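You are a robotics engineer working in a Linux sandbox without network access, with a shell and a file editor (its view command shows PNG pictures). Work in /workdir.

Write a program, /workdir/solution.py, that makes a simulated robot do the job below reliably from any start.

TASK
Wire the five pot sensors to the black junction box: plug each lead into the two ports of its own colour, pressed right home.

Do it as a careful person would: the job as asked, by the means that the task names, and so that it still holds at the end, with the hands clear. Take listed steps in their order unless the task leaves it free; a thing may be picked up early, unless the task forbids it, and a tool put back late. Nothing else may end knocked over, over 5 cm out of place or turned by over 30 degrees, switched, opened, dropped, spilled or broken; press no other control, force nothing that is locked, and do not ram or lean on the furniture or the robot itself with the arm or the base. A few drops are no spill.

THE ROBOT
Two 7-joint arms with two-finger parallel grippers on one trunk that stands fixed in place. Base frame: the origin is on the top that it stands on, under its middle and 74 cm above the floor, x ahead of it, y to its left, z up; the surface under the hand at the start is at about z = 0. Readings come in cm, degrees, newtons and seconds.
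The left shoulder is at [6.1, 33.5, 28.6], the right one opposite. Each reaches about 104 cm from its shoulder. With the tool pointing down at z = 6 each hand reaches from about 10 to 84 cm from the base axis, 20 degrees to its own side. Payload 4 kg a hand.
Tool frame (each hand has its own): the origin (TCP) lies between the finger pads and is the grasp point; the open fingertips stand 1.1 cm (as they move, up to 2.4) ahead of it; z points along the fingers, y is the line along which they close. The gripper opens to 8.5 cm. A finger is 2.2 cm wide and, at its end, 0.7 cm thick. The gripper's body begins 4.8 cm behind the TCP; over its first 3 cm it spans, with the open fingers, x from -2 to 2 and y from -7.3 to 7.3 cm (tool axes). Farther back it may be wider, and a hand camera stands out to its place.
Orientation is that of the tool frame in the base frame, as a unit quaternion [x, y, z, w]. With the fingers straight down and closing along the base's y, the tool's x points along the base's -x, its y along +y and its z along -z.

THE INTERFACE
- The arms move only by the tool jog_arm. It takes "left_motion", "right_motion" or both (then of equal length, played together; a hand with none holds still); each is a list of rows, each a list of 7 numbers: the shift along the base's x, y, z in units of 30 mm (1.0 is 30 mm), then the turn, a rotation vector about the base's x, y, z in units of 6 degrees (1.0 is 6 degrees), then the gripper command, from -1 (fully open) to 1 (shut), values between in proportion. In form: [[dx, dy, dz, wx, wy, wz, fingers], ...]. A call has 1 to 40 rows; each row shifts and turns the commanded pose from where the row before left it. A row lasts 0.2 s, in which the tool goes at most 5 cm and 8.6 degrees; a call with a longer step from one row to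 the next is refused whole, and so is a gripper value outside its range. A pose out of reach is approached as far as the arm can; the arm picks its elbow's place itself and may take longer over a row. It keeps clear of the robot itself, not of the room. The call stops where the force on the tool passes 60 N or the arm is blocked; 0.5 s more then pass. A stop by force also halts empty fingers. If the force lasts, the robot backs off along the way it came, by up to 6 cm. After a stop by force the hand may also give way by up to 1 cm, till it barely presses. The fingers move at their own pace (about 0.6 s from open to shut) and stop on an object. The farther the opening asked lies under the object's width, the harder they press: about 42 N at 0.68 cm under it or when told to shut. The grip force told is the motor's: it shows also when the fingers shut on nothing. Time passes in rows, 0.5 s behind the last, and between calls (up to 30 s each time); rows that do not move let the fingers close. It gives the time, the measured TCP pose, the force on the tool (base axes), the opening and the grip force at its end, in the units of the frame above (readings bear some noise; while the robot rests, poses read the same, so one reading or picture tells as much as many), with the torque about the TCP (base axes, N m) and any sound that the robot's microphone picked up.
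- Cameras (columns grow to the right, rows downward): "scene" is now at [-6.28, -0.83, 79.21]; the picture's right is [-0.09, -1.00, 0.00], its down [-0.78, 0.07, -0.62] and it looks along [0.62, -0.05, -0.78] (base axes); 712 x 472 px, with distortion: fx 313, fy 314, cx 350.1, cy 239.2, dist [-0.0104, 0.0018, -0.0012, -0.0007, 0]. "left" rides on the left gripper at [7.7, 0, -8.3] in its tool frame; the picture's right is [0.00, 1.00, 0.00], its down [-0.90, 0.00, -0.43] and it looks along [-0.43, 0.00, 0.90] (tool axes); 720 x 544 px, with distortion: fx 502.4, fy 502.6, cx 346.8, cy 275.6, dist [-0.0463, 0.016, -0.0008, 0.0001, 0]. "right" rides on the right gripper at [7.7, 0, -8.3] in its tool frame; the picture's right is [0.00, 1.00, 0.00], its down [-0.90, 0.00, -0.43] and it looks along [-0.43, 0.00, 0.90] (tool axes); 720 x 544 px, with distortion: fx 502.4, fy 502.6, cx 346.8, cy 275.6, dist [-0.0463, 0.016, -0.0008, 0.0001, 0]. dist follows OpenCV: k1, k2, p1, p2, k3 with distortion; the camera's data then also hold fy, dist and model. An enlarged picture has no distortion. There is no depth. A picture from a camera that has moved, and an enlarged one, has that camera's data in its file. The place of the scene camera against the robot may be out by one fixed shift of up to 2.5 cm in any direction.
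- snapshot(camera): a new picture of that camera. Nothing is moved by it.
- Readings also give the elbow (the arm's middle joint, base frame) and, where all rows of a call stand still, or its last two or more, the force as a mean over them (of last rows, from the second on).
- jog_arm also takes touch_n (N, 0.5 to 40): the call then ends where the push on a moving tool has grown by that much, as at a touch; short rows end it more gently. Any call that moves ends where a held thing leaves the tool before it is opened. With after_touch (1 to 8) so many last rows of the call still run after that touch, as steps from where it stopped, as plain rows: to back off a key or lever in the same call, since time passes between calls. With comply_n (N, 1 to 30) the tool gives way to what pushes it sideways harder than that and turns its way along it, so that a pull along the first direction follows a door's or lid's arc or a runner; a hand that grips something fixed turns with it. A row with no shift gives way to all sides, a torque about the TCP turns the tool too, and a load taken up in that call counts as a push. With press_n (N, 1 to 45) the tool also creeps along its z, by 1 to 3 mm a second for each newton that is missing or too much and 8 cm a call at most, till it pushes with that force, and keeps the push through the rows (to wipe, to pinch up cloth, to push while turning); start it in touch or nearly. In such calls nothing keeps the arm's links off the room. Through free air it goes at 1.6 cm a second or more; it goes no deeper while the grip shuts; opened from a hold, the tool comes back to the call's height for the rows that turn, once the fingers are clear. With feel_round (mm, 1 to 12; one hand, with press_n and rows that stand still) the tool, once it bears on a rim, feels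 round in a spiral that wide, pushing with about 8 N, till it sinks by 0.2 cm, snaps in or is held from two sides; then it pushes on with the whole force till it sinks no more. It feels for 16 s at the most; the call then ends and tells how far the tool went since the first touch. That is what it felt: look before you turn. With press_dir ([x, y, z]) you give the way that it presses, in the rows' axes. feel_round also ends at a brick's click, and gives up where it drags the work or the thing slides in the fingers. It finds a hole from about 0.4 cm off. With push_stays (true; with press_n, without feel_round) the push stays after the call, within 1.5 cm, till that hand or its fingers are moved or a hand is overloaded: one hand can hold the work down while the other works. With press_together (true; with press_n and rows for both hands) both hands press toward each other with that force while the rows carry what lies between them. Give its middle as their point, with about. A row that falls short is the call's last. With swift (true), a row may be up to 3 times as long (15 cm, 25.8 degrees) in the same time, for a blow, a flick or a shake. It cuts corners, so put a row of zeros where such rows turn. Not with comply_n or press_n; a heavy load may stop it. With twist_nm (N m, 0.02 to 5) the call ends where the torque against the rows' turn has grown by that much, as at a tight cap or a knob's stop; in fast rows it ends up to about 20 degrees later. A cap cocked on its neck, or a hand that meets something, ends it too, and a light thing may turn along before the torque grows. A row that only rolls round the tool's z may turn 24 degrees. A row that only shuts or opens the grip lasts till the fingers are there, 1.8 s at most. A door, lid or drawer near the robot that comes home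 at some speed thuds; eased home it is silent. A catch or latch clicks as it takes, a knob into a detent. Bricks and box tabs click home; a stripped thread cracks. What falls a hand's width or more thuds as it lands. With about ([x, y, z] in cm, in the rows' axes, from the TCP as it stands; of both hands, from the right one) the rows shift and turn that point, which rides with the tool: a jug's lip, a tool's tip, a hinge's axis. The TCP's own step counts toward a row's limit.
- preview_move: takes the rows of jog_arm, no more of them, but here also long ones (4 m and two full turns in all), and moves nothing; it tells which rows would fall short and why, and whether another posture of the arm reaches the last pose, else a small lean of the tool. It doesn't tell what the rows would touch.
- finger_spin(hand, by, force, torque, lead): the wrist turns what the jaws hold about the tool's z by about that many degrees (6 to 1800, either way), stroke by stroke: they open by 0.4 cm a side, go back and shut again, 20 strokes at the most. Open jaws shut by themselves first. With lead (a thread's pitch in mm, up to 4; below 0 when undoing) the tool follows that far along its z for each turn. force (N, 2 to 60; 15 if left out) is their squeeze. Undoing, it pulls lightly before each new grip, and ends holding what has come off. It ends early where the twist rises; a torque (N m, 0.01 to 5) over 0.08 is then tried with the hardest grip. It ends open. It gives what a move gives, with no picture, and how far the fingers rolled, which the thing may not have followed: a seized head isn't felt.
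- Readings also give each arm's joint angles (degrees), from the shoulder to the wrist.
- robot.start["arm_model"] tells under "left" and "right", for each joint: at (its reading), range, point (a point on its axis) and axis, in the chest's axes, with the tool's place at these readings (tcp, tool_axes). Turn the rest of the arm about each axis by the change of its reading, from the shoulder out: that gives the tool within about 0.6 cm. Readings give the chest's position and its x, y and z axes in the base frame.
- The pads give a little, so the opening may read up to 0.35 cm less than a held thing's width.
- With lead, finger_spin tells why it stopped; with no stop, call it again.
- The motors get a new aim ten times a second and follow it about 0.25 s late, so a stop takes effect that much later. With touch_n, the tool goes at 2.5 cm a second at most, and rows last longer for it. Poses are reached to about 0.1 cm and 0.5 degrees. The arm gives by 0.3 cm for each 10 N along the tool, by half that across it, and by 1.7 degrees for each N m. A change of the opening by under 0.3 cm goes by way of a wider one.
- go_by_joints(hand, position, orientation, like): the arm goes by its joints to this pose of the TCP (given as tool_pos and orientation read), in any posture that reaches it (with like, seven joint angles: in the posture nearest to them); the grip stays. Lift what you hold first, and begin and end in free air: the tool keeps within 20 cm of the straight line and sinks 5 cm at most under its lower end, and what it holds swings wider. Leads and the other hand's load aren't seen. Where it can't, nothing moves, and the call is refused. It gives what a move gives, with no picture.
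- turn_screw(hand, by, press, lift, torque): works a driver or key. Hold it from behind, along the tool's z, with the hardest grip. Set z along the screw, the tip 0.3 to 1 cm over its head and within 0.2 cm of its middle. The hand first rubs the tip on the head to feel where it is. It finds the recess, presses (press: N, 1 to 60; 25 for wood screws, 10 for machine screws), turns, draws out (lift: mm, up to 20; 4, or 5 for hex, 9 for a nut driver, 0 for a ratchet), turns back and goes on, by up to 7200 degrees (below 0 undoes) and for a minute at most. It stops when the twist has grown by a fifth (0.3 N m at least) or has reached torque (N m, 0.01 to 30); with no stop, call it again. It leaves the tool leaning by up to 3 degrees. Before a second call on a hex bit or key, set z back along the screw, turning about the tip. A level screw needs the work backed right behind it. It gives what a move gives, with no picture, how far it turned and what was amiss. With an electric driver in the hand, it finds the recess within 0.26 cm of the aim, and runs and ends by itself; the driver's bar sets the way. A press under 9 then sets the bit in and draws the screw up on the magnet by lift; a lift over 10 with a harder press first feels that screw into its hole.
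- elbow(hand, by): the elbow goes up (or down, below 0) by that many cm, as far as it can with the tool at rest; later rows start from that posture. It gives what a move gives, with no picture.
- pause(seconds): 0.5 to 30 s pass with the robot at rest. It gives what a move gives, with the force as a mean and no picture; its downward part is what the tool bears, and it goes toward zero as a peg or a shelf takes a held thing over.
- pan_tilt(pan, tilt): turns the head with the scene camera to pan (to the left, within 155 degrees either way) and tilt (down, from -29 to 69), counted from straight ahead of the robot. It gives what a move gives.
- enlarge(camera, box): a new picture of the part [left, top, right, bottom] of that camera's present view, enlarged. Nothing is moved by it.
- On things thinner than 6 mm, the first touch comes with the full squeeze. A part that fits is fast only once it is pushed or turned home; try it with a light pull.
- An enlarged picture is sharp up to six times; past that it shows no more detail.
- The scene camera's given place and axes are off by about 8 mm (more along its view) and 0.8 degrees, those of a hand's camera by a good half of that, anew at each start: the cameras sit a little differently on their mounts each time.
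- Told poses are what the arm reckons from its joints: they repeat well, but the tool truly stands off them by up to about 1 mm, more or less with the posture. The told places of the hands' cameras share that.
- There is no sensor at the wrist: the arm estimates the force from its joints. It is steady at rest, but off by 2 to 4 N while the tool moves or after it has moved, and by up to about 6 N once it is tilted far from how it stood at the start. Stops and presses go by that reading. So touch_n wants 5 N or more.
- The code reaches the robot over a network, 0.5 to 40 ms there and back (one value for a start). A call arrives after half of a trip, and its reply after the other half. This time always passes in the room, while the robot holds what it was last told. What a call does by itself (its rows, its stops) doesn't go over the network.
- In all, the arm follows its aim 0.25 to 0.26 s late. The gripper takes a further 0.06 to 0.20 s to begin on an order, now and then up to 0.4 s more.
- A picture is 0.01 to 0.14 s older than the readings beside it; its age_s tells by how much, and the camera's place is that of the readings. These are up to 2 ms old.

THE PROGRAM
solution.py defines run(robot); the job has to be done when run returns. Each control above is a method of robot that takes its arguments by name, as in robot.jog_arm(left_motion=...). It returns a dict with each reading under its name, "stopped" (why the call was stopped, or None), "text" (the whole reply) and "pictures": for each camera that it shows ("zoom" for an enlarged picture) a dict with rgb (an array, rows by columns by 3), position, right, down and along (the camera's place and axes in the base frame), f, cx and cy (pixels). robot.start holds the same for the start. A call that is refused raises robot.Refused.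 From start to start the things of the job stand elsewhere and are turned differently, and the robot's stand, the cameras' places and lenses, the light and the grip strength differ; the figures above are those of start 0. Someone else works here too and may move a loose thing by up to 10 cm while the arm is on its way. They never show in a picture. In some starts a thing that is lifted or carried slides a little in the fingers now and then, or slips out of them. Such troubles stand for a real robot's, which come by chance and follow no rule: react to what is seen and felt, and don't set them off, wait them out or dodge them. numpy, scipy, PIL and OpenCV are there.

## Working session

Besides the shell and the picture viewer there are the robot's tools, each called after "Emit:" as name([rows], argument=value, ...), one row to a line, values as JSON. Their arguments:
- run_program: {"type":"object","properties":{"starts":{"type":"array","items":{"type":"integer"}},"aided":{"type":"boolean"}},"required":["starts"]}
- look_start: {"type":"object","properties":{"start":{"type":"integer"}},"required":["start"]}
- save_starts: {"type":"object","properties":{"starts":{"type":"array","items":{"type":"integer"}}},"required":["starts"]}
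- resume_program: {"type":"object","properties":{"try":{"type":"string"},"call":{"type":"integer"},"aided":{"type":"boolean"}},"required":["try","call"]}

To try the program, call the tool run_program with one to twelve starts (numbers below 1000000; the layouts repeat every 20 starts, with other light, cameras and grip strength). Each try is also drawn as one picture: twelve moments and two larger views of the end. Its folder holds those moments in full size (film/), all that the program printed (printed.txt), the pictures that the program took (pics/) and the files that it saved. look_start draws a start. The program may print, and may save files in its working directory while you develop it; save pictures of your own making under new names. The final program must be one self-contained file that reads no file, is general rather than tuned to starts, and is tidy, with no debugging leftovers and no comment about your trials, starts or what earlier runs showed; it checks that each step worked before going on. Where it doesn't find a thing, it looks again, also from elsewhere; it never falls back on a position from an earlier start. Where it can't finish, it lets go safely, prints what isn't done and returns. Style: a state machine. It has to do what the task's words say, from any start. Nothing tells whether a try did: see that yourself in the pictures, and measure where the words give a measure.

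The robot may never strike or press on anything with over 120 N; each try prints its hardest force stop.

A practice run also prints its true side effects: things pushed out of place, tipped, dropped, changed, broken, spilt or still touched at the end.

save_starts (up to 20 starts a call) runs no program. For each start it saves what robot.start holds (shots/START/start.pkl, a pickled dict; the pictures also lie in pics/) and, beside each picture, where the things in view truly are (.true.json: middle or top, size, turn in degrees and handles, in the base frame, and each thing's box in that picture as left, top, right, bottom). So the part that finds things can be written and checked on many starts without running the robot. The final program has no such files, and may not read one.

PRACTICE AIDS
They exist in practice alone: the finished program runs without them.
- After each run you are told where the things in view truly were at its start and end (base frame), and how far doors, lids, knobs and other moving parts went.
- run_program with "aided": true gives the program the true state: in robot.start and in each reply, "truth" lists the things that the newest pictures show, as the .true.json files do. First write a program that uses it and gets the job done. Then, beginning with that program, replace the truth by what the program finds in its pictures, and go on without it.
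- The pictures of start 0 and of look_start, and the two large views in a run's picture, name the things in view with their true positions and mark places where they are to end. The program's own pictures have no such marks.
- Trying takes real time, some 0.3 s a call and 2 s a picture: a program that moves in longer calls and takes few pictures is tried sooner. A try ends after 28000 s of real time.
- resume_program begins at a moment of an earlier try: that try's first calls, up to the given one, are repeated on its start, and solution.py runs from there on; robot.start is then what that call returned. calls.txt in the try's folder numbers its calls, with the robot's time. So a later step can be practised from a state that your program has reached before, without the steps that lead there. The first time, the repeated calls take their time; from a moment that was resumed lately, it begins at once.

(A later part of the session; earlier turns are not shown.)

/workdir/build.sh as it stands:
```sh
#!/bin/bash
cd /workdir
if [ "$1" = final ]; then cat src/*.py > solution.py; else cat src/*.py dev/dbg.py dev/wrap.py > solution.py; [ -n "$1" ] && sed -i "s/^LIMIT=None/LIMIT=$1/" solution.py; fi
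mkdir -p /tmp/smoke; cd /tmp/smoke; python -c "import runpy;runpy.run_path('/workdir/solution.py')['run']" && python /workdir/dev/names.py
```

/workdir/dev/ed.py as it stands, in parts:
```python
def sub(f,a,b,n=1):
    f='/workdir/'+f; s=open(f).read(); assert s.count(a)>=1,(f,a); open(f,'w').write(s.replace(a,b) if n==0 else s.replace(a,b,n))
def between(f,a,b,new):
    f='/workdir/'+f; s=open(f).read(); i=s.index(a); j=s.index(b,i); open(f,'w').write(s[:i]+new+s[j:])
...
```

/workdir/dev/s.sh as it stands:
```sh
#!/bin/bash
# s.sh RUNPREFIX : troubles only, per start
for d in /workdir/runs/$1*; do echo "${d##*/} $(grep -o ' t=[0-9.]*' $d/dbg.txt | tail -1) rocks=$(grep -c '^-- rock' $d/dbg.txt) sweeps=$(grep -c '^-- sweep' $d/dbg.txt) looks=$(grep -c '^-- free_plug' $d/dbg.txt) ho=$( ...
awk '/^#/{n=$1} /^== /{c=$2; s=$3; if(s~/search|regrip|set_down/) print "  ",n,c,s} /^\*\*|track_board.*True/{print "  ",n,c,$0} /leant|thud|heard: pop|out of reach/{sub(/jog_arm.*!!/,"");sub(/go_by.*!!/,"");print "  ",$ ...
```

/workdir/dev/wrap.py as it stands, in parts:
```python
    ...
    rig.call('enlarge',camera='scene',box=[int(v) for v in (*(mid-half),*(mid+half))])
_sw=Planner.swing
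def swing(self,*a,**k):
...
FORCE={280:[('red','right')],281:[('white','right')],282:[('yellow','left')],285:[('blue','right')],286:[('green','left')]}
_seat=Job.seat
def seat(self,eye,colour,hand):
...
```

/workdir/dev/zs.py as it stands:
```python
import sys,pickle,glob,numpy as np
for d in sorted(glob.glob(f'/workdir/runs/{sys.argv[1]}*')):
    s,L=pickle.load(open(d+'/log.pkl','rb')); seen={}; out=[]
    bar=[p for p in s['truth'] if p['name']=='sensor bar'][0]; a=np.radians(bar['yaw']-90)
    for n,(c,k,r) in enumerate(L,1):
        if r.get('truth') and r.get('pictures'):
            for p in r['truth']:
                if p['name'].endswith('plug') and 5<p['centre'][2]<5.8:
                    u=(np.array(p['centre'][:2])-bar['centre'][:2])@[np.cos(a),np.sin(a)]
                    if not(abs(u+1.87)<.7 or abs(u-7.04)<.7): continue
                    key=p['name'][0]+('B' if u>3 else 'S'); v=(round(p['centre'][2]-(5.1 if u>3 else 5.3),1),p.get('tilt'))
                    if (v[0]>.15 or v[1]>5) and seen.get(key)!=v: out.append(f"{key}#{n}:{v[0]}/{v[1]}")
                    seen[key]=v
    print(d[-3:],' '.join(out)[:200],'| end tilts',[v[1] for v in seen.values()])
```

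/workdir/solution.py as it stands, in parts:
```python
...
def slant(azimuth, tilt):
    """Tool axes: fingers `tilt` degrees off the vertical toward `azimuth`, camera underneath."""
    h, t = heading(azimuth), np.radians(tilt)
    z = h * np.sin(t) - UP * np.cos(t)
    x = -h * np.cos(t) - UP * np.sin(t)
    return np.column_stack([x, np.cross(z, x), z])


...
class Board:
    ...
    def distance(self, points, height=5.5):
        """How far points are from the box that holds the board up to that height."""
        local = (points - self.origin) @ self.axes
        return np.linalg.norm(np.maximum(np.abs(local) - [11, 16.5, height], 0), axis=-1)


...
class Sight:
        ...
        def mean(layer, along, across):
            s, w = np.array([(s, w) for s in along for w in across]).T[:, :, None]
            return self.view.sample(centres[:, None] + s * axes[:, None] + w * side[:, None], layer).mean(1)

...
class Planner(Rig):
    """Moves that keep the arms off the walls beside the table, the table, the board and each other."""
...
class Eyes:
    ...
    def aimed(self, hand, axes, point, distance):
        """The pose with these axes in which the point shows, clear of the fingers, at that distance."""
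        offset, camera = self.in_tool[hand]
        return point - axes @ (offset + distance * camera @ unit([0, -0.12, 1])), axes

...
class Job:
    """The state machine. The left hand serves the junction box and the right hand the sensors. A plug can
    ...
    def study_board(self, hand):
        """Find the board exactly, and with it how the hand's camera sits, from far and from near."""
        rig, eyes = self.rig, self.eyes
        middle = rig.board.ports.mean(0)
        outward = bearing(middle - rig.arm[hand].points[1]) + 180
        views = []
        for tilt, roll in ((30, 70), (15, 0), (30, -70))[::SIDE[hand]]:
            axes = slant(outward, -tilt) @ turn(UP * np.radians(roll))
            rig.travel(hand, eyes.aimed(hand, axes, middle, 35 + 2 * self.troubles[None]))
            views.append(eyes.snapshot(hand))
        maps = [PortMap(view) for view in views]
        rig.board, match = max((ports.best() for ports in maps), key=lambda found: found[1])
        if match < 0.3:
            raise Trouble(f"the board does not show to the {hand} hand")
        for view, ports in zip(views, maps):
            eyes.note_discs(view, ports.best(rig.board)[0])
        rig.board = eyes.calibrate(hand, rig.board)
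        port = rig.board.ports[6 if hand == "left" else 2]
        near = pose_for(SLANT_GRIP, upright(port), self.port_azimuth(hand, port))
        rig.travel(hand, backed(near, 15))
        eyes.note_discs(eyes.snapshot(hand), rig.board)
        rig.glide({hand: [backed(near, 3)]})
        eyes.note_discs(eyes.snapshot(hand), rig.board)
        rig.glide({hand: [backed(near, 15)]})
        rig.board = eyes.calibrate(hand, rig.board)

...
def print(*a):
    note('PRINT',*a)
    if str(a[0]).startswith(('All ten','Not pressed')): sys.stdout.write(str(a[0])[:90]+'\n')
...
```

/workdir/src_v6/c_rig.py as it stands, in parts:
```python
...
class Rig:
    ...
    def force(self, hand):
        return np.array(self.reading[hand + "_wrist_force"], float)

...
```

Emit:
run_program(starts=[280,281,282,285,286,343,363,383], aided=true)

```text
start 280: the program ran to its end; ended at 1180 s after 507 calls; force stops 0; side effects: none; picture: runs/031_start280/film.png
truly, at the start (base frame, cm): red lead middle [73.1, 46.2, 0.2]; red plug middle [64.2, 39.5, 0.7], turned 117.0 degrees; red plug middle [62.4, 43.1, 0.7], turned 117.0 degrees; yellow lead middle [66.5, -34.9, 0.3]; yellow plug middle [58.7, -43.9, 0.7], turned 129.0 degrees; yellow plug middle [55.5, -36.9, 0.7], turned 117.0 degrees; green lead middle [29.9, -36.4, 0.3]; green plug middle [30.1, -25.3, 0.7], turned -10.0 degrees; green plug middle [34.0, -26.1, 0.7], turned -10.0 degrees; blue lead middle [62.8, -46.7, 0.9]; blue plug middle [52.5, -48.7, 0.7], turned -57.0 degrees; blue plug middle [54.0, -40.6, 0.8], turned 139.0 degrees; white lead middle [59.5, 46.1, 0.3]; white plug middle [48.3, 46.4, 0.7], turned 55.0 degrees; white plug middle [50.8, 49.5, 0.7], turned 53.0 degrees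; sensor bar middle [54.3, 4.0, 2.7], turned 95.0 degrees
truly, at the end (base frame, cm): red lead middle [54.9, -4.6, 7.1]; red plug middle [61.7, 0.1, 5.1], turned -65.0 degrees; red plug middle [53.7, -8.9, 5.3], turned -19.0 degrees; yellow lead middle [52.9, 5.1, 7.9]; yellow plug middle [60.9, 9.2, 5.1], turned -121.0 degrees; yellow plug middle [53.1, -2.5, 5.3], turned -26.0 degrees; green lead middle [60.4, 2.9, 7.5]; green plug middle [62.1, -4.5, 5.1], turned -112.0 degrees; green plug middle [52.5, 3.9, 5.3], turned -18.0 degrees; blue lead middle [52.6, 12.5, 7.6]; blue plug middle [51.9, 10.2, 5.3], turned 167.0 degrees; blue plug middle [60.5, 13.8, 5.1], turned 98.0 degrees; white lead middle [53.1, 11.8, 6.7]; white plug middle [61.3, 4.6, 5.1], turned -57.0 degrees; white plug middle [51.4, 16.6, 5.3], turned 49.0 degrees; sensor bar middle [54.3, 4.0, 2.7], turned 95.0 degrees
All ten plugs are pressed home.

start 281: the program ran to its end; ended at 1195 s after 518 calls; force stops 0; side effects: none; picture: runs/031_start281/film.png
truly, at the start (base frame, cm): red lead middle [65.8, 36.0, 0.3]; red plug middle [57.8, 28.3, 0.7], turned 126.0 degrees; red plug middle [55.6, 31.6, 0.7], turned 126.0 degrees; yellow lead middle [69.3, -32.6, 0.2]; yellow plug middle [61.0, -40.0, 0.7], turned 118.0 degrees; yellow plug middle [58.9, -36.6, 0.7], turned 120.0 degrees; green plug middle [36.7, -49.2, 0.7], turned -15.0 degrees; green plug middle [40.5, -50.3, 0.7], turned -15.0 degrees; blue lead middle [56.5, -51.9, 0.3]; blue plug middle [48.2, -59.2, 0.7], turned 123.0 degrees; blue plug middle [46.2, -55.8, 0.7], turned 123.0 degrees; white lead middle [47.9, 39.8, 0.3]; white plug middle [38.1, 34.8, 0.7], turned 108.0 degrees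; white plug middle [36.9, 38.6, 0.7], turned 108.0 degrees; sensor bar middle [50.5, -4.9, 2.7], turned 72.0 degrees
truly, at the end (base frame, cm): red lead middle [48.3, -13.4, 6.9]; red plug middle [55.7, -11.5, 5.1], turned -75.0 degrees; red plug middle [44.8, -16.6, 5.3], turned -30.0 degrees; yellow lead middle [49.7, -3.2, 8.1]; yellow plug middle [58.6, -2.8, 5.1], turned -119.0 degrees; yellow plug middle [46.8, -10.5, 5.3], turned -39.0 degrees; green lead middle [53.0, -8.1, 6.7]; green plug middle [54.3, -15.9, 5.1], turned -124.0 degrees; green plug middle [48.8, -4.4, 5.3], turned -39.0 degrees; blue lead middle [53.5, 4.2, 7.6]; blue plug middle [60.0, 1.6, 5.1], turned -116.0 degrees; blue plug middle [50.8, 1.7, 5.3], turned -39.0 degrees; white lead middle [51.8, -2.4, 8.0]; white plug middle [52.8, 7.8, 5.4], turned -20.0 degrees; white plug middle [57.2, -7.1, 5.1], turned -118.0 degrees; sensor bar middle [50.5, -4.9, 2.7], turned 72.0 degrees
All ten plugs are pressed home.

start 282: the program ran to its end; ended at 1161 s after 496 calls; force stops 0; side effects: none; picture: runs/031_start282/film.png
truly, at the start (base frame, cm): red lead middle [73.3, 54.8, 0.2]; red plug middle [62.5, 52.4, 0.7], turned 91.0 degrees; red plug middle [62.3, 56.4, 0.7], turned 92.0 degrees; yellow lead middle [73.4, -32.6, 0.2]; yellow plug middle [62.9, -29.0, 0.7], turned 64.0 degrees; yellow plug middle [64.9, -25.5, 0.7], turned 59.0 degrees; green lead middle [47.3, -27.3, 0.3]; green plug middle [39.5, -19.4, 0.7], turned 36.0 degrees; green plug middle [42.8, -17.2, 0.7], turned 36.0 degrees; blue lead middle [69.7, -44.6, 0.3]; blue plug middle [59.0, -41.6, 0.7], turned 65.0 degrees; blue plug middle [60.8, -38.0, 0.7], turned 65.0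 degrees; white lead middle [70.6, 65.9, 0.3]; white plug middle [60.3, 61.9, 0.7], turned 103.0 degrees; white plug middle [59.6, 65.8, 0.7], turned 103.0 degrees; sensor bar middle [53.0, 17.0, 2.7], turned 105.0 degrees
truly, at the end (base frame, cm): red lead middle [54.3, 10.9, 6.0]; red plug middle [61.0, 14.4, 5.2], turned -61.0 degrees; red plug middle [54.7, 4.2, 5.3], turned -14.0 degrees; yellow lead middle [61.3, 14.0, 9.0]; yellow plug middle [53.0, 10.4, 5.3], turned 40.0 degrees; yellow plug middle [58.6, 23.2, 5.1], turned -104.0 degrees; green lead middle [56.4, 14.5, 6.9]; green plug middle [62.2, 10.0, 5.1], turned -107.0 degrees; green plug middle [51.3, 16.5, 5.3], turned -46.0 degrees; blue lead middle [48.7, 26.9, 7.6]; blue plug middle [57.4, 27.8, 5.2], turned -109.0 degrees; blue plug middle [49.6, 22.7, 5.3], turned -3.0 degrees; white lead middle [53.9, 26.3, 6.6]; white plug middle [59.8, 18.9, 5.1], turned -65.0 degrees; white plug middle [47.9, 28.9, 5.3], turned 15.0 degrees; sensor bar middle [53.0, 17.0, 2.7], turned 105.0 degrees
All ten plugs are pressed home.

start 285: the program ran to its end; ended at 1156 s after 498 calls; force stops 0; side effects: none; picture: runs/031_start285/film.png
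truly, at the start (base frame, cm): red lead middle [73.6, 47.9, 0.2]; red plug middle [63.2, 44.0, 0.7], turned 99.0 degrees; red plug middle [62.5, 47.9, 0.7], turned 100.0 degrees; yellow lead middle [64.5, -25.6, 0.3]; yellow plug middle [56.7, -33.4, 0.7], turned 127.0 degrees; yellow plug middle [54.4, -30.2, 0.7], turned 127.0 degrees; green lead middle [36.6, -29.1, 0.3]; green plug middle [33.2, -18.5, 0.7], turned 9.0 degrees; green plug middle [37.2, -18.1, 0.7], turned 8.0 degrees; blue lead middle [64.3, -48.0, 0.3]; blue plug middle [53.3, -46.2, 0.7], turned 72.0 degrees; blue plug middle [54.7, -42.5, 0.7], turned 72.0 degrees; white lead middle [55.9, 63.4, 0.3]; white plug middle [44.9, 62.9, 0.7], turned 84.0 degrees; white plug middle [45.4, 66.9, 0.7], turned 83.0 degrees; sensor bar middle [50.2, 10.1, 2.7], turned 99.0 degrees
truly, at the end (base frame, cm): red lead middle [50.5, 4.0, 6.1]; red plug middle [57.8, 6.6, 5.1], turned -84.0 degrees; red plug middle [50.4, -2.8, 5.3], turned -5.0 degrees; yellow lead middle [58.0, 6.2, 9.1]; yellow plug middle [49.4, 3.6, 5.3], turned 28.0 degrees; yellow plug middle [56.5, 15.7, 5.1], turned -107.0 degrees; green lead middle [56.5, 9.7, 7.5]; green plug middle [58.6, 2.1, 5.1], turned -117.0 degrees; green plug middle [48.5, 9.9, 5.3], turned -14.0 degrees; blue lead middle [47.6, 20.3, 8.0]; blue plug middle [55.8, 20.3, 5.1], turned -115.0 degrees; blue plug middle [47.6, 16.2, 5.4], turned -12.0 degrees; white lead middle [52.3, 19.6, 6.6]; white plug middle [57.2, 11.2, 5.1], turned -82.0 degrees; white plug middle [46.5, 22.5, 5.3], turned 10.0 degrees
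All ten plugs are pressed home.

start 286: the program ran to its end; ended at 1161 s after 493 calls; force stops 0; side effects: none; picture: runs/031_start286/film.png
truly, at the start (base frame, cm): red lead middle [74.2, 34.1, 0.2]; red plug middle [64.3, 29.1, 0.7], turned 103.0 degrees; red plug middle [63.2, 33.0, 0.7], turned 104.0 degrees; yellow lead middle [64.4, -47.4, 0.4]; yellow plug middle [54.4, -42.6, 0.7], turned 15.0 degrees; yellow plug middle [56.7, -39.4, 0.7], turned 58.0 degrees; green lead middle [37.9, -38.3, 0.3]; green plug middle [35.3, -27.5, 0.7], turned 5.0 degrees; green plug middle [39.2, -27.3, 0.7], turned 5.0 degrees; blue lead middle [60.8, -53.0, 0.3]; blue plug middle [50.1, -55.9, 0.7], turned 97.0 degrees; blue plug middle [49.8, -51.9, 0.7], turned 97.0 degrees; white lead middle [55.9, 47.6, 0.3]; white plug middle [44.9, 47.1, 0.7], turned 84.0 degrees; white plug middle [45.4, 51.0, 0.7], turned 84.0 degrees; sensor bar middle [53.4, -0.9, 2.7], turned 95.0 degrees
truly, at the end (base frame, cm): red lead middle [53.6, -6.9, 5.1]; red plug middle [60.8, -4.7, 5.2], turned -77.0 degrees; red plug middle [52.8, -13.8, 5.3], turned -24.0 degrees; yellow lead middle [52.2, -0.4, 8.2]; yellow plug middle [59.9, 4.4, 5.1], turned -116.0 degrees; yellow plug middle [52.2, -7.4, 5.3], turned -46.0 degrees; green lead middle [59.3, -2.1, 7.5]; green plug middle [61.2, -9.4, 5.2], turned -108.0 degrees; green plug middle [51.6, -1.0, 5.3], turned -11.0 degrees; blue lead middle [52.5, 10.7, 6.3]; blue plug middle [59.5, 9.0, 5.2], turned -119.0 degrees; blue plug middle [51.0, 5.3, 5.3], turned -13.0 degrees; white lead middle [52.6, 1.5, 8.1]; white plug middle [50.4, 11.7, 5.3], turned 4.0 degrees; white plug middle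 [60.4, -0.2, 5.1], turned -123.0 degrees; sensor bar middle [53.4, -0.9, 2.7], turned 95.0 degrees
All ten plugs are pressed home.

start 343: the program ran to its end; ended at 1123 s after 475 calls; force stops 0; side effects: none; picture: runs/031_start343/film.png
truly, at the start (base frame, cm): red lead middle [48.9, 36.0, 0.3]; red plug middle [37.8, 34.8, 0.7], turned 87.0 degrees; red plug middle [38.1, 38.8, 0.7], turned 88.0 degrees; yellow lead middle [61.2, -30.2, 0.3]; yellow plug middle [52.8, -37.3, 0.7], turned 122.0 degrees; yellow plug middle [50.8, -33.9, 0.7], turned 125.0 degrees; green lead middle [46.1, -35.3, 0.3]; green plug middle [50.9, -25.7, 0.7], turned -29.0 degrees; green plug middle [54.3, -27.7, 0.7], turned -28.0 degrees; blue lead middle [64.2, -52.5, 0.3]; blue plug middle [53.2, -51.4, 0.7], turned 76.0 degrees; blue plug middle [54.3, -47.5, 0.7], turned 76.0 degrees; white lead middle [57.8, 40.5, 0.3]; white plug middle [47.3, 43.9, 0.7], turned 63.0 degrees; white plug middle [49.2, 47.4, 0.7], turned 63.0 degrees; sensor bar middle [52.7, 5.2, 2.7], turned 82.0 degrees
truly, at the end (base frame, cm): red lead middle [57.7, -8.8, 11.0]; red plug middle [49.1, -7.2, 5.3], turned -26.0 degrees; red plug middle [59.0, -0.3, 5.2], turned -118.0 degrees; yellow lead middle [52.3, 7.8, 7.2]; yellow plug middle [60.3, 8.8, 5.1], turned -121.0 degrees; yellow plug middle [50.0, -0.8, 5.3], turned -16.0 degrees; green lead middle [51.4, -4.4, 7.1]; green plug middle [50.9, 5.5, 5.3], turned 3.0 degrees; green plug middle [58.4, -4.9, 5.1], turned -120.0 degrees; blue lead middle [53.8, 12.4, 8.1]; blue plug middle [61.0, 13.3, 5.2], turned -109.0 degrees; blue plug middle [51.9, 11.8, 5.3], turned -33.0 degrees; white lead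 middle [53.0, 8.2, 8.4]; white plug middle [52.8, 18.1, 5.3], turned -10.0 degrees; white plug middle [59.6, 4.2, 5.2], turned -120.0 degrees; sensor bar middle [52.7, 5.2, 2.7], turned 82.0 degrees
All ten plugs are pressed home.

start 363: the program ran to its end; ended at 1205 s after 516 calls; force stops 0; side effects: none; picture: runs/031_start363/film.png
truly, at the start (base frame, cm): red lead middle [48.9, 36.0, 0.3]; red plug middle [37.8, 34.8, 0.7], turned 87.0 degrees; red plug middle [38.1, 38.8, 0.7], turned 88.0 degrees; yellow lead middle [61.2, -30.2, 0.3]; yellow plug middle [52.8, -37.3, 0.7], turned 122.0 degrees; yellow plug middle [50.8, -33.9, 0.7], turned 125.0 degrees; green lead middle [46.1, -35.3, 0.3]; green plug middle [50.9, -25.7, 0.7], turned -29.0 degrees; green plug middle [54.3, -27.7, 0.7], turned -28.0 degrees; blue lead middle [64.2, -52.5, 0.3]; blue plug middle [53.2, -51.4, 0.7], turned 76.0 degrees; blue plug middle [54.3, -47.5, 0.7], turned 76.0 degrees; white lead middle [57.8, 40.5, 0.3]; white plug middle [47.3, 43.9, 0.7], turned 63.0 degrees; white plug middle [49.2, 47.4, 0.7], turned 63.0 degrees; sensor bar middle [52.7, 5.2, 2.7], turned 82.0 degrees
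truly, at the end (base frame, cm): red lead middle [57.6, -8.8, 11.0]; red plug middle [49.1, -7.2, 5.3], turned -29.0 degrees; red plug middle [59.0, -0.3, 5.1], turned -127.0 degrees; yellow lead middle [53.0, 6.4, 13.0]; yellow plug middle [60.3, 8.8, 5.1], turned -122.0 degrees; yellow plug middle [50.0, -0.8, 5.3], turned -28.0 degrees; green lead middle [51.4, -4.2, 7.1]; green plug middle [50.9, 5.5, 5.3], turned 11.0 degrees; green plug middle [58.3, -4.9, 5.1], turned -122.0 degrees; blue lead middle [55.1, 17.1, 7.1]; blue plug middle [61.0, 13.3, 5.1], turned -111.0 degrees; blue plug middle [51.9, 11.8, 5.3], turned -30.0 degrees; white lead middle [57.0, 12.9, 14.9]; white plug middle [52.8, 18.1, 5.4], turned -7.0 degrees; white plug middle [59.6, 4.3, 5.2], turned -123.0 degrees; sensor bar middle [52.7, 5.2, 2.7], turned 82.0 degrees
All ten plugs are pressed home.

start 383: the program ran to its end; ended at 1097 s after 464 calls; force stops 0; side effects: none; picture: runs/031_start383/film.png
truly, at the start (base frame, cm): red lead middle [48.9, 36.0, 0.3]; red plug middle [37.8, 34.8, 0.7], turned 87.0 degrees; red plug middle [38.1, 38.8, 0.7], turned 88.0 degrees; yellow lead middle [61.2, -30.2, 0.3]; yellow plug middle [52.8, -37.3, 0.7], turned 122.0 degrees; yellow plug middle [50.8, -33.9, 0.7], turned 125.0 degrees; green lead middle [46.1, -35.3, 0.3]; green plug middle [50.9, -25.7, 0.7], turned -29.0 degrees; green plug middle [54.3, -27.7, 0.7], turned -28.0 degrees; blue lead middle [64.2, -52.5, 0.3]; blue plug middle [53.2, -51.4, 0.7], turned 76.0 degrees; blue plug middle [54.3, -47.5, 0.7], turned 76.0 degrees; white lead middle [57.8, 40.5, 0.3]; white plug middle [47.3, 43.9, 0.7], turned 63.0 degrees; white plug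 middle [49.2, 47.4, 0.7], turned 63.0 degrees; sensor bar middle [52.7, 5.2, 2.7], turned 82.0 degrees
truly, at the end (base frame, cm): red lead middle [57.7, -8.9, 10.3]; red plug middle [49.1, -7.2, 5.3], turned -29.0 degrees; red plug middle [59.0, -0.3, 5.1], turned -123.0 degrees; yellow lead middle [59.4, -0.6, 10.0]; yellow plug middle [50.0, -0.8, 5.3], turned 29.0 degrees; yellow plug middle [60.3, 8.8, 5.1], turned -114.0 degrees; green lead middle [51.6, -4.2, 7.0]; green plug middle [50.9, 5.5, 5.3], turned 10.0 degrees; green plug middle [58.3, -4.9, 5.1], turned -122.0 degrees; blue lead middle [54.8, 17.3, 7.4]; blue plug middle [61.0, 13.3, 5.1], turned -113.0 degrees; blue plug middle [51.9, 11.8, 5.3], turned -30.0 degrees; white lead middle [55.7, 9.9, 14.8]; white plug middle [52.7, 18.1, 5.3], turned -11.0 degrees; white plug middle [59.7, 4.3, 5.1], turned -124.0 degrees; sensor bar middle [52.7, 5.2, 2.7], turned 82.0 degrees
All ten plugs are pressed home.
```

```bash
cd /workdir; N=30 W=150 bash dev/s.sh 031; python dev/zs.py 031; grep -h "^-- back_off\|^-- take_from" runs/031*/dbg.txt | cut -c1-36 | sort | uniq -c; for d in runs/031*; do awk -v s=${d##*start} '/^== /{st=$3;c=$2} /^#/{ if((st=="let_go"||st=="regrip") && /changed by as much/){x=$0; sub(/jog_arm [0-9.]*s t=[0-9.]*/,"",x); sub(/ J\[.*/,"",x); print s,c,st,x}}' $d/dbg.txt; done
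```

```text
031_start280  t=1180.5 rocks=5 sweeps=10 looks=11 ho=10 | All ten plugs are pressed home.
   #462 red regrip
031_start281  t=1194.5 rocks=4 sweeps=10 looks=13 ho=10 | All ten plugs are pressed home.
   #472 white regrip
031_start282  t=1161.2 rocks=5 sweeps=10 looks=11 ho=10 | All ten plugs are pressed home.
   #455 yellow regrip
031_start285  t=1155.9 rocks=4 sweeps=10 looks=11 ho=10 | All ten plugs are pressed home.
   #456 blue regrip
031_start286  t=1160.9 rocks=5 sweeps=10 looks=10 ho=10 | All ten plugs are pressed home.
   #452 green regrip
031_start343  t=1123.2 rocks=6 sweeps=10 looks=13 ho=10 | All ten plugs are pressed home.
031_start363  t=1204.8 rocks=4 sweeps=10 looks=14 ho=10 | All ten plugs are pressed home.
   #482 white regrip
031_start383  t=1096.9 rocks=0 sweeps=10 looks=13 ho=10 | All ten plugs are pressed home.
280  | end tilts [0, 0, 1, 1, 1, 0, 1, 0, 1, 1]
281  | end tilts [0, 0, 0, 1, 0, 2, 0, 0, 0, 0]
282  | end tilts [0, 0, 1, 0, 0, 1, 1, 0, 4, 0]
285  | end tilts [0, 0, 1, 0, 0, 0, 0, 1, 1, 3]
286  | end tilts [2, 1, 5, 0, 0, 1, 1, 0, 1, 0]
343  | end tilts [0, 1, 1, 1, 1, 2, 0, 0, 1, 0]
363 wS#367:0.3/2 | end tilts [0, 1, 0, 0, 3, 4, 1, 0, 0, 1]
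383  | end tilts [0, 0, 0, 0, 1, 1, 0, 0, 0, 1]
     42 -- back_off['left'] -> False TRUTH [
     44 -- back_off['right'] -> False TRUTH 
      2 -- take_from_port['left'] -> True TR
      4 -- take_from_port['right'] -> True T
363 yellow let_go #353  L[67.74, 13.12, 10.49] F[-1.6, -0.7, 0.9] w2.64/0.2
363 yellow let_go #356  L[56.02, 8.93, 14.57] F[2.6, 1.0, -5.9] w2.64/0.1
363 yellow let_go #359  L[53.91, 12.97, 13.44] F[4.3, -1.4, -7.1] w2.64/0.1
```

```bash
cd /workdir && rm -rf src_v7 && cp -r src src_v7 && ./build.sh final && cat dev/names.py && head -20 solution.py && cat src/b_kin.py && sed -n '/    def seat(self, eye/,/    def recover/p' src/h_job.py; python -m pyflakes solution.py 2>&1 | head; awk 'length>130' solution.py | wc -l; grep -n "open(\|pickle\|truth\|print(\|# " solution.py | grep -v "# ---"
```

```text
# undefined global names and missing self.X / rig.X attributes in solution.py
import ast,builtins,runpy,re
src=open('/workdir/solution.py').read(); g=runpy.run_path('/workdir/solution.py'); t=ast.parse(src)
stores={n.id for n in ast.walk(t) if isinstance(n,ast.Name) and not isinstance(n.ctx,ast.Load)}|{a.arg for n in ast.walk(t) if isinstance(n,ast.arguments) for a in n.args+n.kwonlyargs+[x for x in (n.vararg,n.kwarg) if x]}|{n.name for n in ast.walk(t) if isinstance(n,(ast.FunctionDef,ast.ExceptHandler))}
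bad={n.id for n in ast.walk(t) if isinstance(n,ast.Name) and n.id not in stores and n.id not in g and not hasattr(builtins,n.id)}
attrs={n.attr for n in ast.walk(t) if isinstance(n,ast.Attribute) and isinstance(n.ctx,ast.Store)}|stores|{'robot','__dict__'}
bad|={m for m in re.findall(r'\b(?:self|rig|eyes|sight|view)\.(\w+)',src) if m not in attrs}
if bad: print('UNDEFINED',bad)
from collections import Counter
from enum import IntEnum
from itertools import product
from typing import NamedTuple

import cv2
import numpy as np
from scipy import ndimage
from scipy.optimize import least_squares, linear_sum_assignment
from scipy.spatial.transform import Rotation

HANDS = ("left", "right")
OTHER = {"left": "right", "right": "left"}
SIDE = {"left": 1, "right": -1}
UP = np.array([0.0, 0.0, 1.0])


# --------------------------------------------------------------------------- geometry

def unit(v):


# --------------------------------------------------------------------------- arm model

class Kinematics:
    """One arm's joints: where they put the tool, and which postures reach a pose."""

    def __init__(self, start, hand):
        model = start["arm_model"][hand]
        chest = np.array(start["chest position"])
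        self.zero = np.radians(model["at"])
        self.low, self.high = np.radians(model["range"]).T
        self.points = np.array(model["point"]) + chest
        self.axes = unit(model["axis"])
        self.tcp = np.array(model["tcp"]) + chest
        self.tool = Rotation.from_matrix(np.array(model["tool_axes"]).T).as_matrix()

    def chain(self, q):
        """Tool position, tool axes, joint points and joint axes at the angles q."""
        R, t, points, axes = np.eye(3), np.zeros(3), [], []
        for point, axis, angle in zip(self.points, self.axes, q - self.zero):
            points.append(R @ point + t)
            axes.append(R @ axis)
            R = R @ turn(axis * angle)
            t = points[-1] - R @ point
        return R @ self.tcp + t, R @ self.tool, np.array(points), np.array(axes)

    def _error(self, q, pose):
        p, R, points, axes = self.chain(q)
        error = np.r_[(pose[0] - p) / 100, cv2.Rodrigues(pose[1] @ R.T)[0].ravel()]
        return error, np.vstack([np.cross(axes, p - points).T / 100, axes.T]), points, axes

    def step_to(self, q, pose):
        """The posture after the least joint motion to a nearby pose, as jog_arm moves."""
        for _ in range(6):
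            error, J, _, _ = self._error(q, pose)
            if np.linalg.norm(error) < 1e-3:
                return q
            q = q + J.T @ np.linalg.solve(J @ J.T + 1e-5 * np.eye(6), error)
        return None

    def margin(self, q):
        """Degrees left to the nearest joint limit."""
        return float(np.degrees(np.minimum(q - self.low, self.high - q).min()))

    def untwisting(self, q):
        """Postures a small step apart that bring the third joint to zero, and so the elbow up, with the tool at rest."""
        pose = self.chain(q)[:2]
        for _ in range(80):
            step = np.linalg.svd(self._error(q, pose)[1])[2][-1]
            q = self.step_to(q - 0.06 * np.sign(step[2] * q[2]) * step, pose) if abs(q[2]) > 0.05 else None
            if q is None:
                return
            yield q

    def posture(self, pose, swivel=0.0):
        """Joint angles for a pose with the elbow up, or swung to the left by `swivel` degrees."""
        shoulder = self.points[1]
        upper, fore = np.linalg.norm(self.points[3] - shoulder), np.linalg.norm(self.points[5] - self.points[3])
        wrist = pose[0] - pose[1][:, 2] * np.linalg.norm(self.tcp - self.points[5])
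        span = np.linalg.norm(wrist - shoulder)
        if not abs(upper - fore) + 5 < span < upper + fore - 0.5:
            return None
        line = (wrist - shoulder) / span
        along = (upper ** 2 - fore ** 2 + span ** 2) / (2 * span)
        out = turn(-line * np.radians(swivel)) @ unit(UP - line * line[2])
        elbow = shoulder + along * line + np.sqrt(upper ** 2 - along ** 2) * out
        side = np.cross(line, out)
        q = np.radians([0.0, 30.0, 0.0, 90.0, 0.0, 60.0, 0.0])
        q[0] = np.radians(bearing(line)) * np.sign(self.axes[0][2])
        _, R, _, axes = self.chain(q)
        q[6] += rotvec(pose[1] @ R.T) @ axes[6]
        for _ in range(60):
            error, J, points, axes = self._error(q, pose)
            error = np.r_[error, side @ (elbow - points[3]) / 100 if swivel else -q[2]]
            if np.linalg.norm(error) < 1e-4:
                q = (q + np.pi) % (2 * np.pi) - np.pi
                return q if self.margin(q) > 0 else None
            upper_arm = np.cross(axes[:3], points[3] - points[:3]) @ side / 100 if swivel else [0, 0, 1]
            J = np.vstack([J, np.r_[upper_arm, np.zeros(4)]])
            dq = np.linalg.solve(J.T @ J + 1e-5 * np.eye(7), J.T @ error)
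            q = q + dq * min(1.0, 0.4 / np.abs(dq).max())
        return None
    def seat(self, eye, colour, hand):
        """How a plug sits in its port as that camera sees it, and its lag."""
        port = self.port(hand, colour)
        sight = self.eyes.sight(self.eyes.close_up(eye, port + 2 * UP, 4), colour)
        port = disc_centre(sight.view, port, 0.6, least=0.45)
        return (Seat.HIDDEN, 0.0) if port is None else sight.seat(port)

    def note_seat(self, end, seat):
        if seat == Seat.PROUD:
            self.proud.add(end)
        elif seat != Seat.HIDDEN:
            self.proud.discard(end)
        if seat == Seat.OUT:
            self.seated.discard(end)

    def back_off(self, hand):
        """Draw the open fingers off a plug. Returns whether a loop of cable held the hand back; it has then
        left the plug upward."""
        rig, pose = self.rig, self.rig.pose(hand)
        rig.move({hand: [backed(pose, 1.5)]}, speed=10)
        caught = rig.move({hand: [backed(pose, 5)]}, **WARY)
        if caught:
            rig.move({hand: [raised(pose, 4)]}, **WARY)
        return bool(caught)

    def let_go(self):
        hand = self.holders()[0]
        end = self.colour, hand
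        self.check_grip(hand)
        self.held[hand] = None
        self.seated.add(end)
        self.failures.clear()
        self.rig.set_fingers(hand, RELEASE_OPENING)
        caught = self.back_off(hand)
        self.note_seat(end, self.seat(hand, *end)[0])
        self.withdraw(hand, caught)
        if end not in self.seated:
            raise Trouble(f"the plug has not stayed in the {ROW[hand]} port")
        if hand == "left":
            self.park(hand)
        return self.decide

    def withdraw(self, hand, caught=False):
        """Leave the board by the gate. A pull tells that a loop of cable has caught on the hand: then go back
        and try over the board, with the fingers straight down so that the loop slides off. A held plug would
        lock such a loop between the fingers, so it is put down first."""
        rig, (p, R) = self.rig, self.rig.pose(hand)
        gate = np.r_[self.gate_pose(hand)[0][:2], p[2]], R
        ways = [] if caught else [[gate, blend(gate, self.lookout(hand), 1 if hand == "right" else 0.7)]]
        across = ((p - rig.board.origin) @ rig.board.axes)[1]
        for place in ([2.6, across / 2], [2.6 - 7 * SIDE[hand], across], [2.6, across - 9], [2.6, across + 9]):
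            top = rig.board.origin + rig.board.axes @ [*place, 27]
            tops = (blend((top, straightened(R)), (top, R), s) for s in (0, 0.25, 0.5, 0.75))
            ways += [[(np.r_[top[:2], p[2] + 4], axes), (top, axes)] for top, axes in tops
                     if rig.posture(hand, (top, axes), None, (0,))[0] < 3][:1]
        for way in ways[:bool(self.held[hand])] + ways:
            if not rig.move({hand: way}, **WARY):
                return
            rig.glide({hand: [(p, R)]}, speed=8)
            if self.held[hand]:
                rig.move({hand: [self.port_pose(hand, 2 * heading(rig.board.yaw + 180) + 0.3 * UP)]}, **WARY)
                self.held[hand] = None
                rig.set_fingers(hand, RELEASE_OPENING)
                rig.glide({hand: [(p, R)]}, speed=8)
        raise Trouble(f"a lead has caught on the {hand} hand")

    def regrip(self):
        """Take hold of a plug in its port: to press it home if it stands proud or leans, or to draw it out if
        the other plug is loose, since the lead then has to go through the hands anew."""
        rig = self.rig
        end = min(self.ends() & self.proud or self.ends() & self.seated)
        hand, wired = end[1], self.ends() <= self.seated
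        self.troubles[self.colour] += 1
        self.azimuth = self.port_azimuth(hand, self.port(hand))
        self.park(OTHER[hand])
        rig.set_fingers(hand, PICK_OPENING)
        rig.travel(hand, self.lookout(hand))
        if self.track_board(self.eyes.snapshot(hand)):
            return self.regrip
        rig.glide({hand: [self.gate_pose(hand), backed(self.port_pose(hand, -UP), 5)]}, speed=14)
        seat, lag = self.seat(hand, *end)
        self.note_seat(end, seat)
        if end in (self.proud if wired else self.seated) and self.take_from_port(hand, lag):
            if wired:
                return self.press_again(hand, lag)
            rig.glide({hand: [self.port_pose(hand, 2 * UP)]}, speed=3)
            rig.glide({hand: [backed(rig.pose(hand), 4)]})
        self.withdraw(hand)
        return self.recover if self.held[hand] else self.decide

    def take_from_port(self, hand, lag):
        """Shut the fingers on the plug in the hand's port; returns whether they hold it. A cable may lie in
        their way, or the port may be empty."""
        rig, start = self.rig, self.rig.pose(hand)
        depth = (PIN_END - BODY_END - np.clip(lag, 0, 1)) * UP
        if not rig.move({hand: [self.port_pose(hand, -depth)]}, **WARY):
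            rig.set_fingers(hand, 0)
            if rig.width(hand) > 0.8:
                self.take(hand, upright(self.port(hand) - depth))
            self.note_seat((self.colour, hand), Seat.OUT)
        if not self.held[hand]:
            rig.set_fingers(hand, PICK_OPENING)
            rig.glide({hand: [start]}, speed=10)
        return bool(self.held[hand])

    def press_again(self, hand, lag):
        """Rock the plug home. One that seemed to stand high and yet does not sink leans away from the camera."""
        height = self.tip_height(hand)
        for lean in (0, 5, -10, 5):
            self.rock(hand, lean)
        if lag > PLAIN_LAG and height - self.tip_height(hand) < 0.12:
            self.rock(hand, -min(20 * lag, 9))
        return self.let_go

    def recover(self):
python3.13: No module named pyflakes
1
455:            if colour == "green":  # light off the table turns it olive
672:HAND_BALLS = np.array([  # x, y, z in the tool frame, and radius
1023:                print(f"{self.colour or 'board'}, {state.__name__}: {trouble}")
1034:        print("Not pressed home: " + ", ".join(missing) if missing else "All ten plugs are pressed home.")
```

```bash
cd /workdir && python - <<'EOF'
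import ast,re
s=open('solution.py').read(); t=ast.parse(s)
names={n.name for n in ast.walk(t) if isinstance(n,(ast.FunctionDef,ast.ClassDef))}|{n.id for n in ast.walk(t) if isinstance(n,ast.Name) and isinstance(n.ctx,ast.Store)}|{n.attr for n in ast.walk(t) if isinstance(n,ast.Attribute) and isinstance(n.ctx,ast.Store)}|{a.asname or a.name for n in ast.walk(t) if isinstance(n,(ast.Import,ast.ImportFrom)) for a in n.names}
print([n for n in names if len(re.findall(r'\b'+re.escape(n)+r'\b',s))<2])
for f in ast.walk(t):
    if isinstance(f,ast.FunctionDef):
        st={n.id for n in ast.walk(f) if isinstance(n,ast.Name) and isinstance(n.ctx,ast.Store)}|{a.arg for a in f.args.args}
        ld={n.id for n in ast.walk(f) if isinstance(n,ast.Name) and isinstance(n.ctx,ast.Load)}
        if st-ld-{'_','self'}: print(f.name,st-ld-{'_','self'})
EOF
awk 'length>128{print FILENAME": "FNR": "$0}' src/*.py; grep -n "\.force(\|def force" src/*.py dev/*.py | cut -c1-100
```

```text
['force']
src/h_job.py: 146:         return self.rig.board.distance(point) > 0 and 12 < point[0] < 85 and self.rig.walls["right"] < point[1] < self.rig.walls["left"]
src/h_job.py: 801:                 poses = [self.eyes.aimed(eye, slant(rig.board.yaw + swing, 39), rig.board.ports.mean(0), 38) for swing in swings]
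src/c_rig.py:34:    def force(self, hand):
dev/wrap.py:64:    t=(self.force('left')@line-self.force('right')@line)/2
```

```bash
cd /workdir && cat > /tmp/e6.py <<'EOF'
import sys; sys.path.insert(0,'/workdir/dev')
from ed import *
sub('src/c_rig.py','''    def force(self, hand):
        return np.array(self.reading[hand + "_wrist_force"], float)

''','')
sub('dev/wrap.py','_sw=Planner.swing','Rig.force=lambda self,hand: np.array(self.reading[hand+"_wrist_force"],float)\n_sw=Planner.swing')
between('dev/wrap.py','FORCE={','_seat=Job.seat','FORCE={}\n')
sub(H,'''        return self.rig.board.distance(point) > 0 and 12 < point[0] < 85 and self.rig.walls["right"] < point[1] < self.rig.walls["left"]''',
'''        walls = self.rig.walls
        return self.rig.board.distance(point) > 0 and 12 < point[0] < 85 and walls["right"] < point[1] < walls["left"]''')
sub(H,'''                poses = [self.eyes.aimed(eye, slant(rig.board.yaw + swing, 39), rig.board.ports.mean(0), 38) for swing in swings]''',
'''                middle = rig.board.ports.mean(0)
                poses = [self.eyes.aimed(eye, slant(rig.board.yaw + swing, 39), middle, 38) for swing in swings]''')
EOF
python /tmp/e6.py && ./build.sh && ./build.sh final && (cd dev && python t6.py 7 | tail -1) && wc -l solution.py && tail -5 solution.py && md5sum solution.py && cp solution.py final_v1.py
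```

```text
7 t=60/954 dev 1.2 [([31.0, 6.0], -120), ([31.0, 16.0], 40)] 
1731 solution.py
            self.park(hand)


def run(robot):
    Job(robot).run()
76ca9c768ab31f9d795b09ecc98dadcb  solution.py
```

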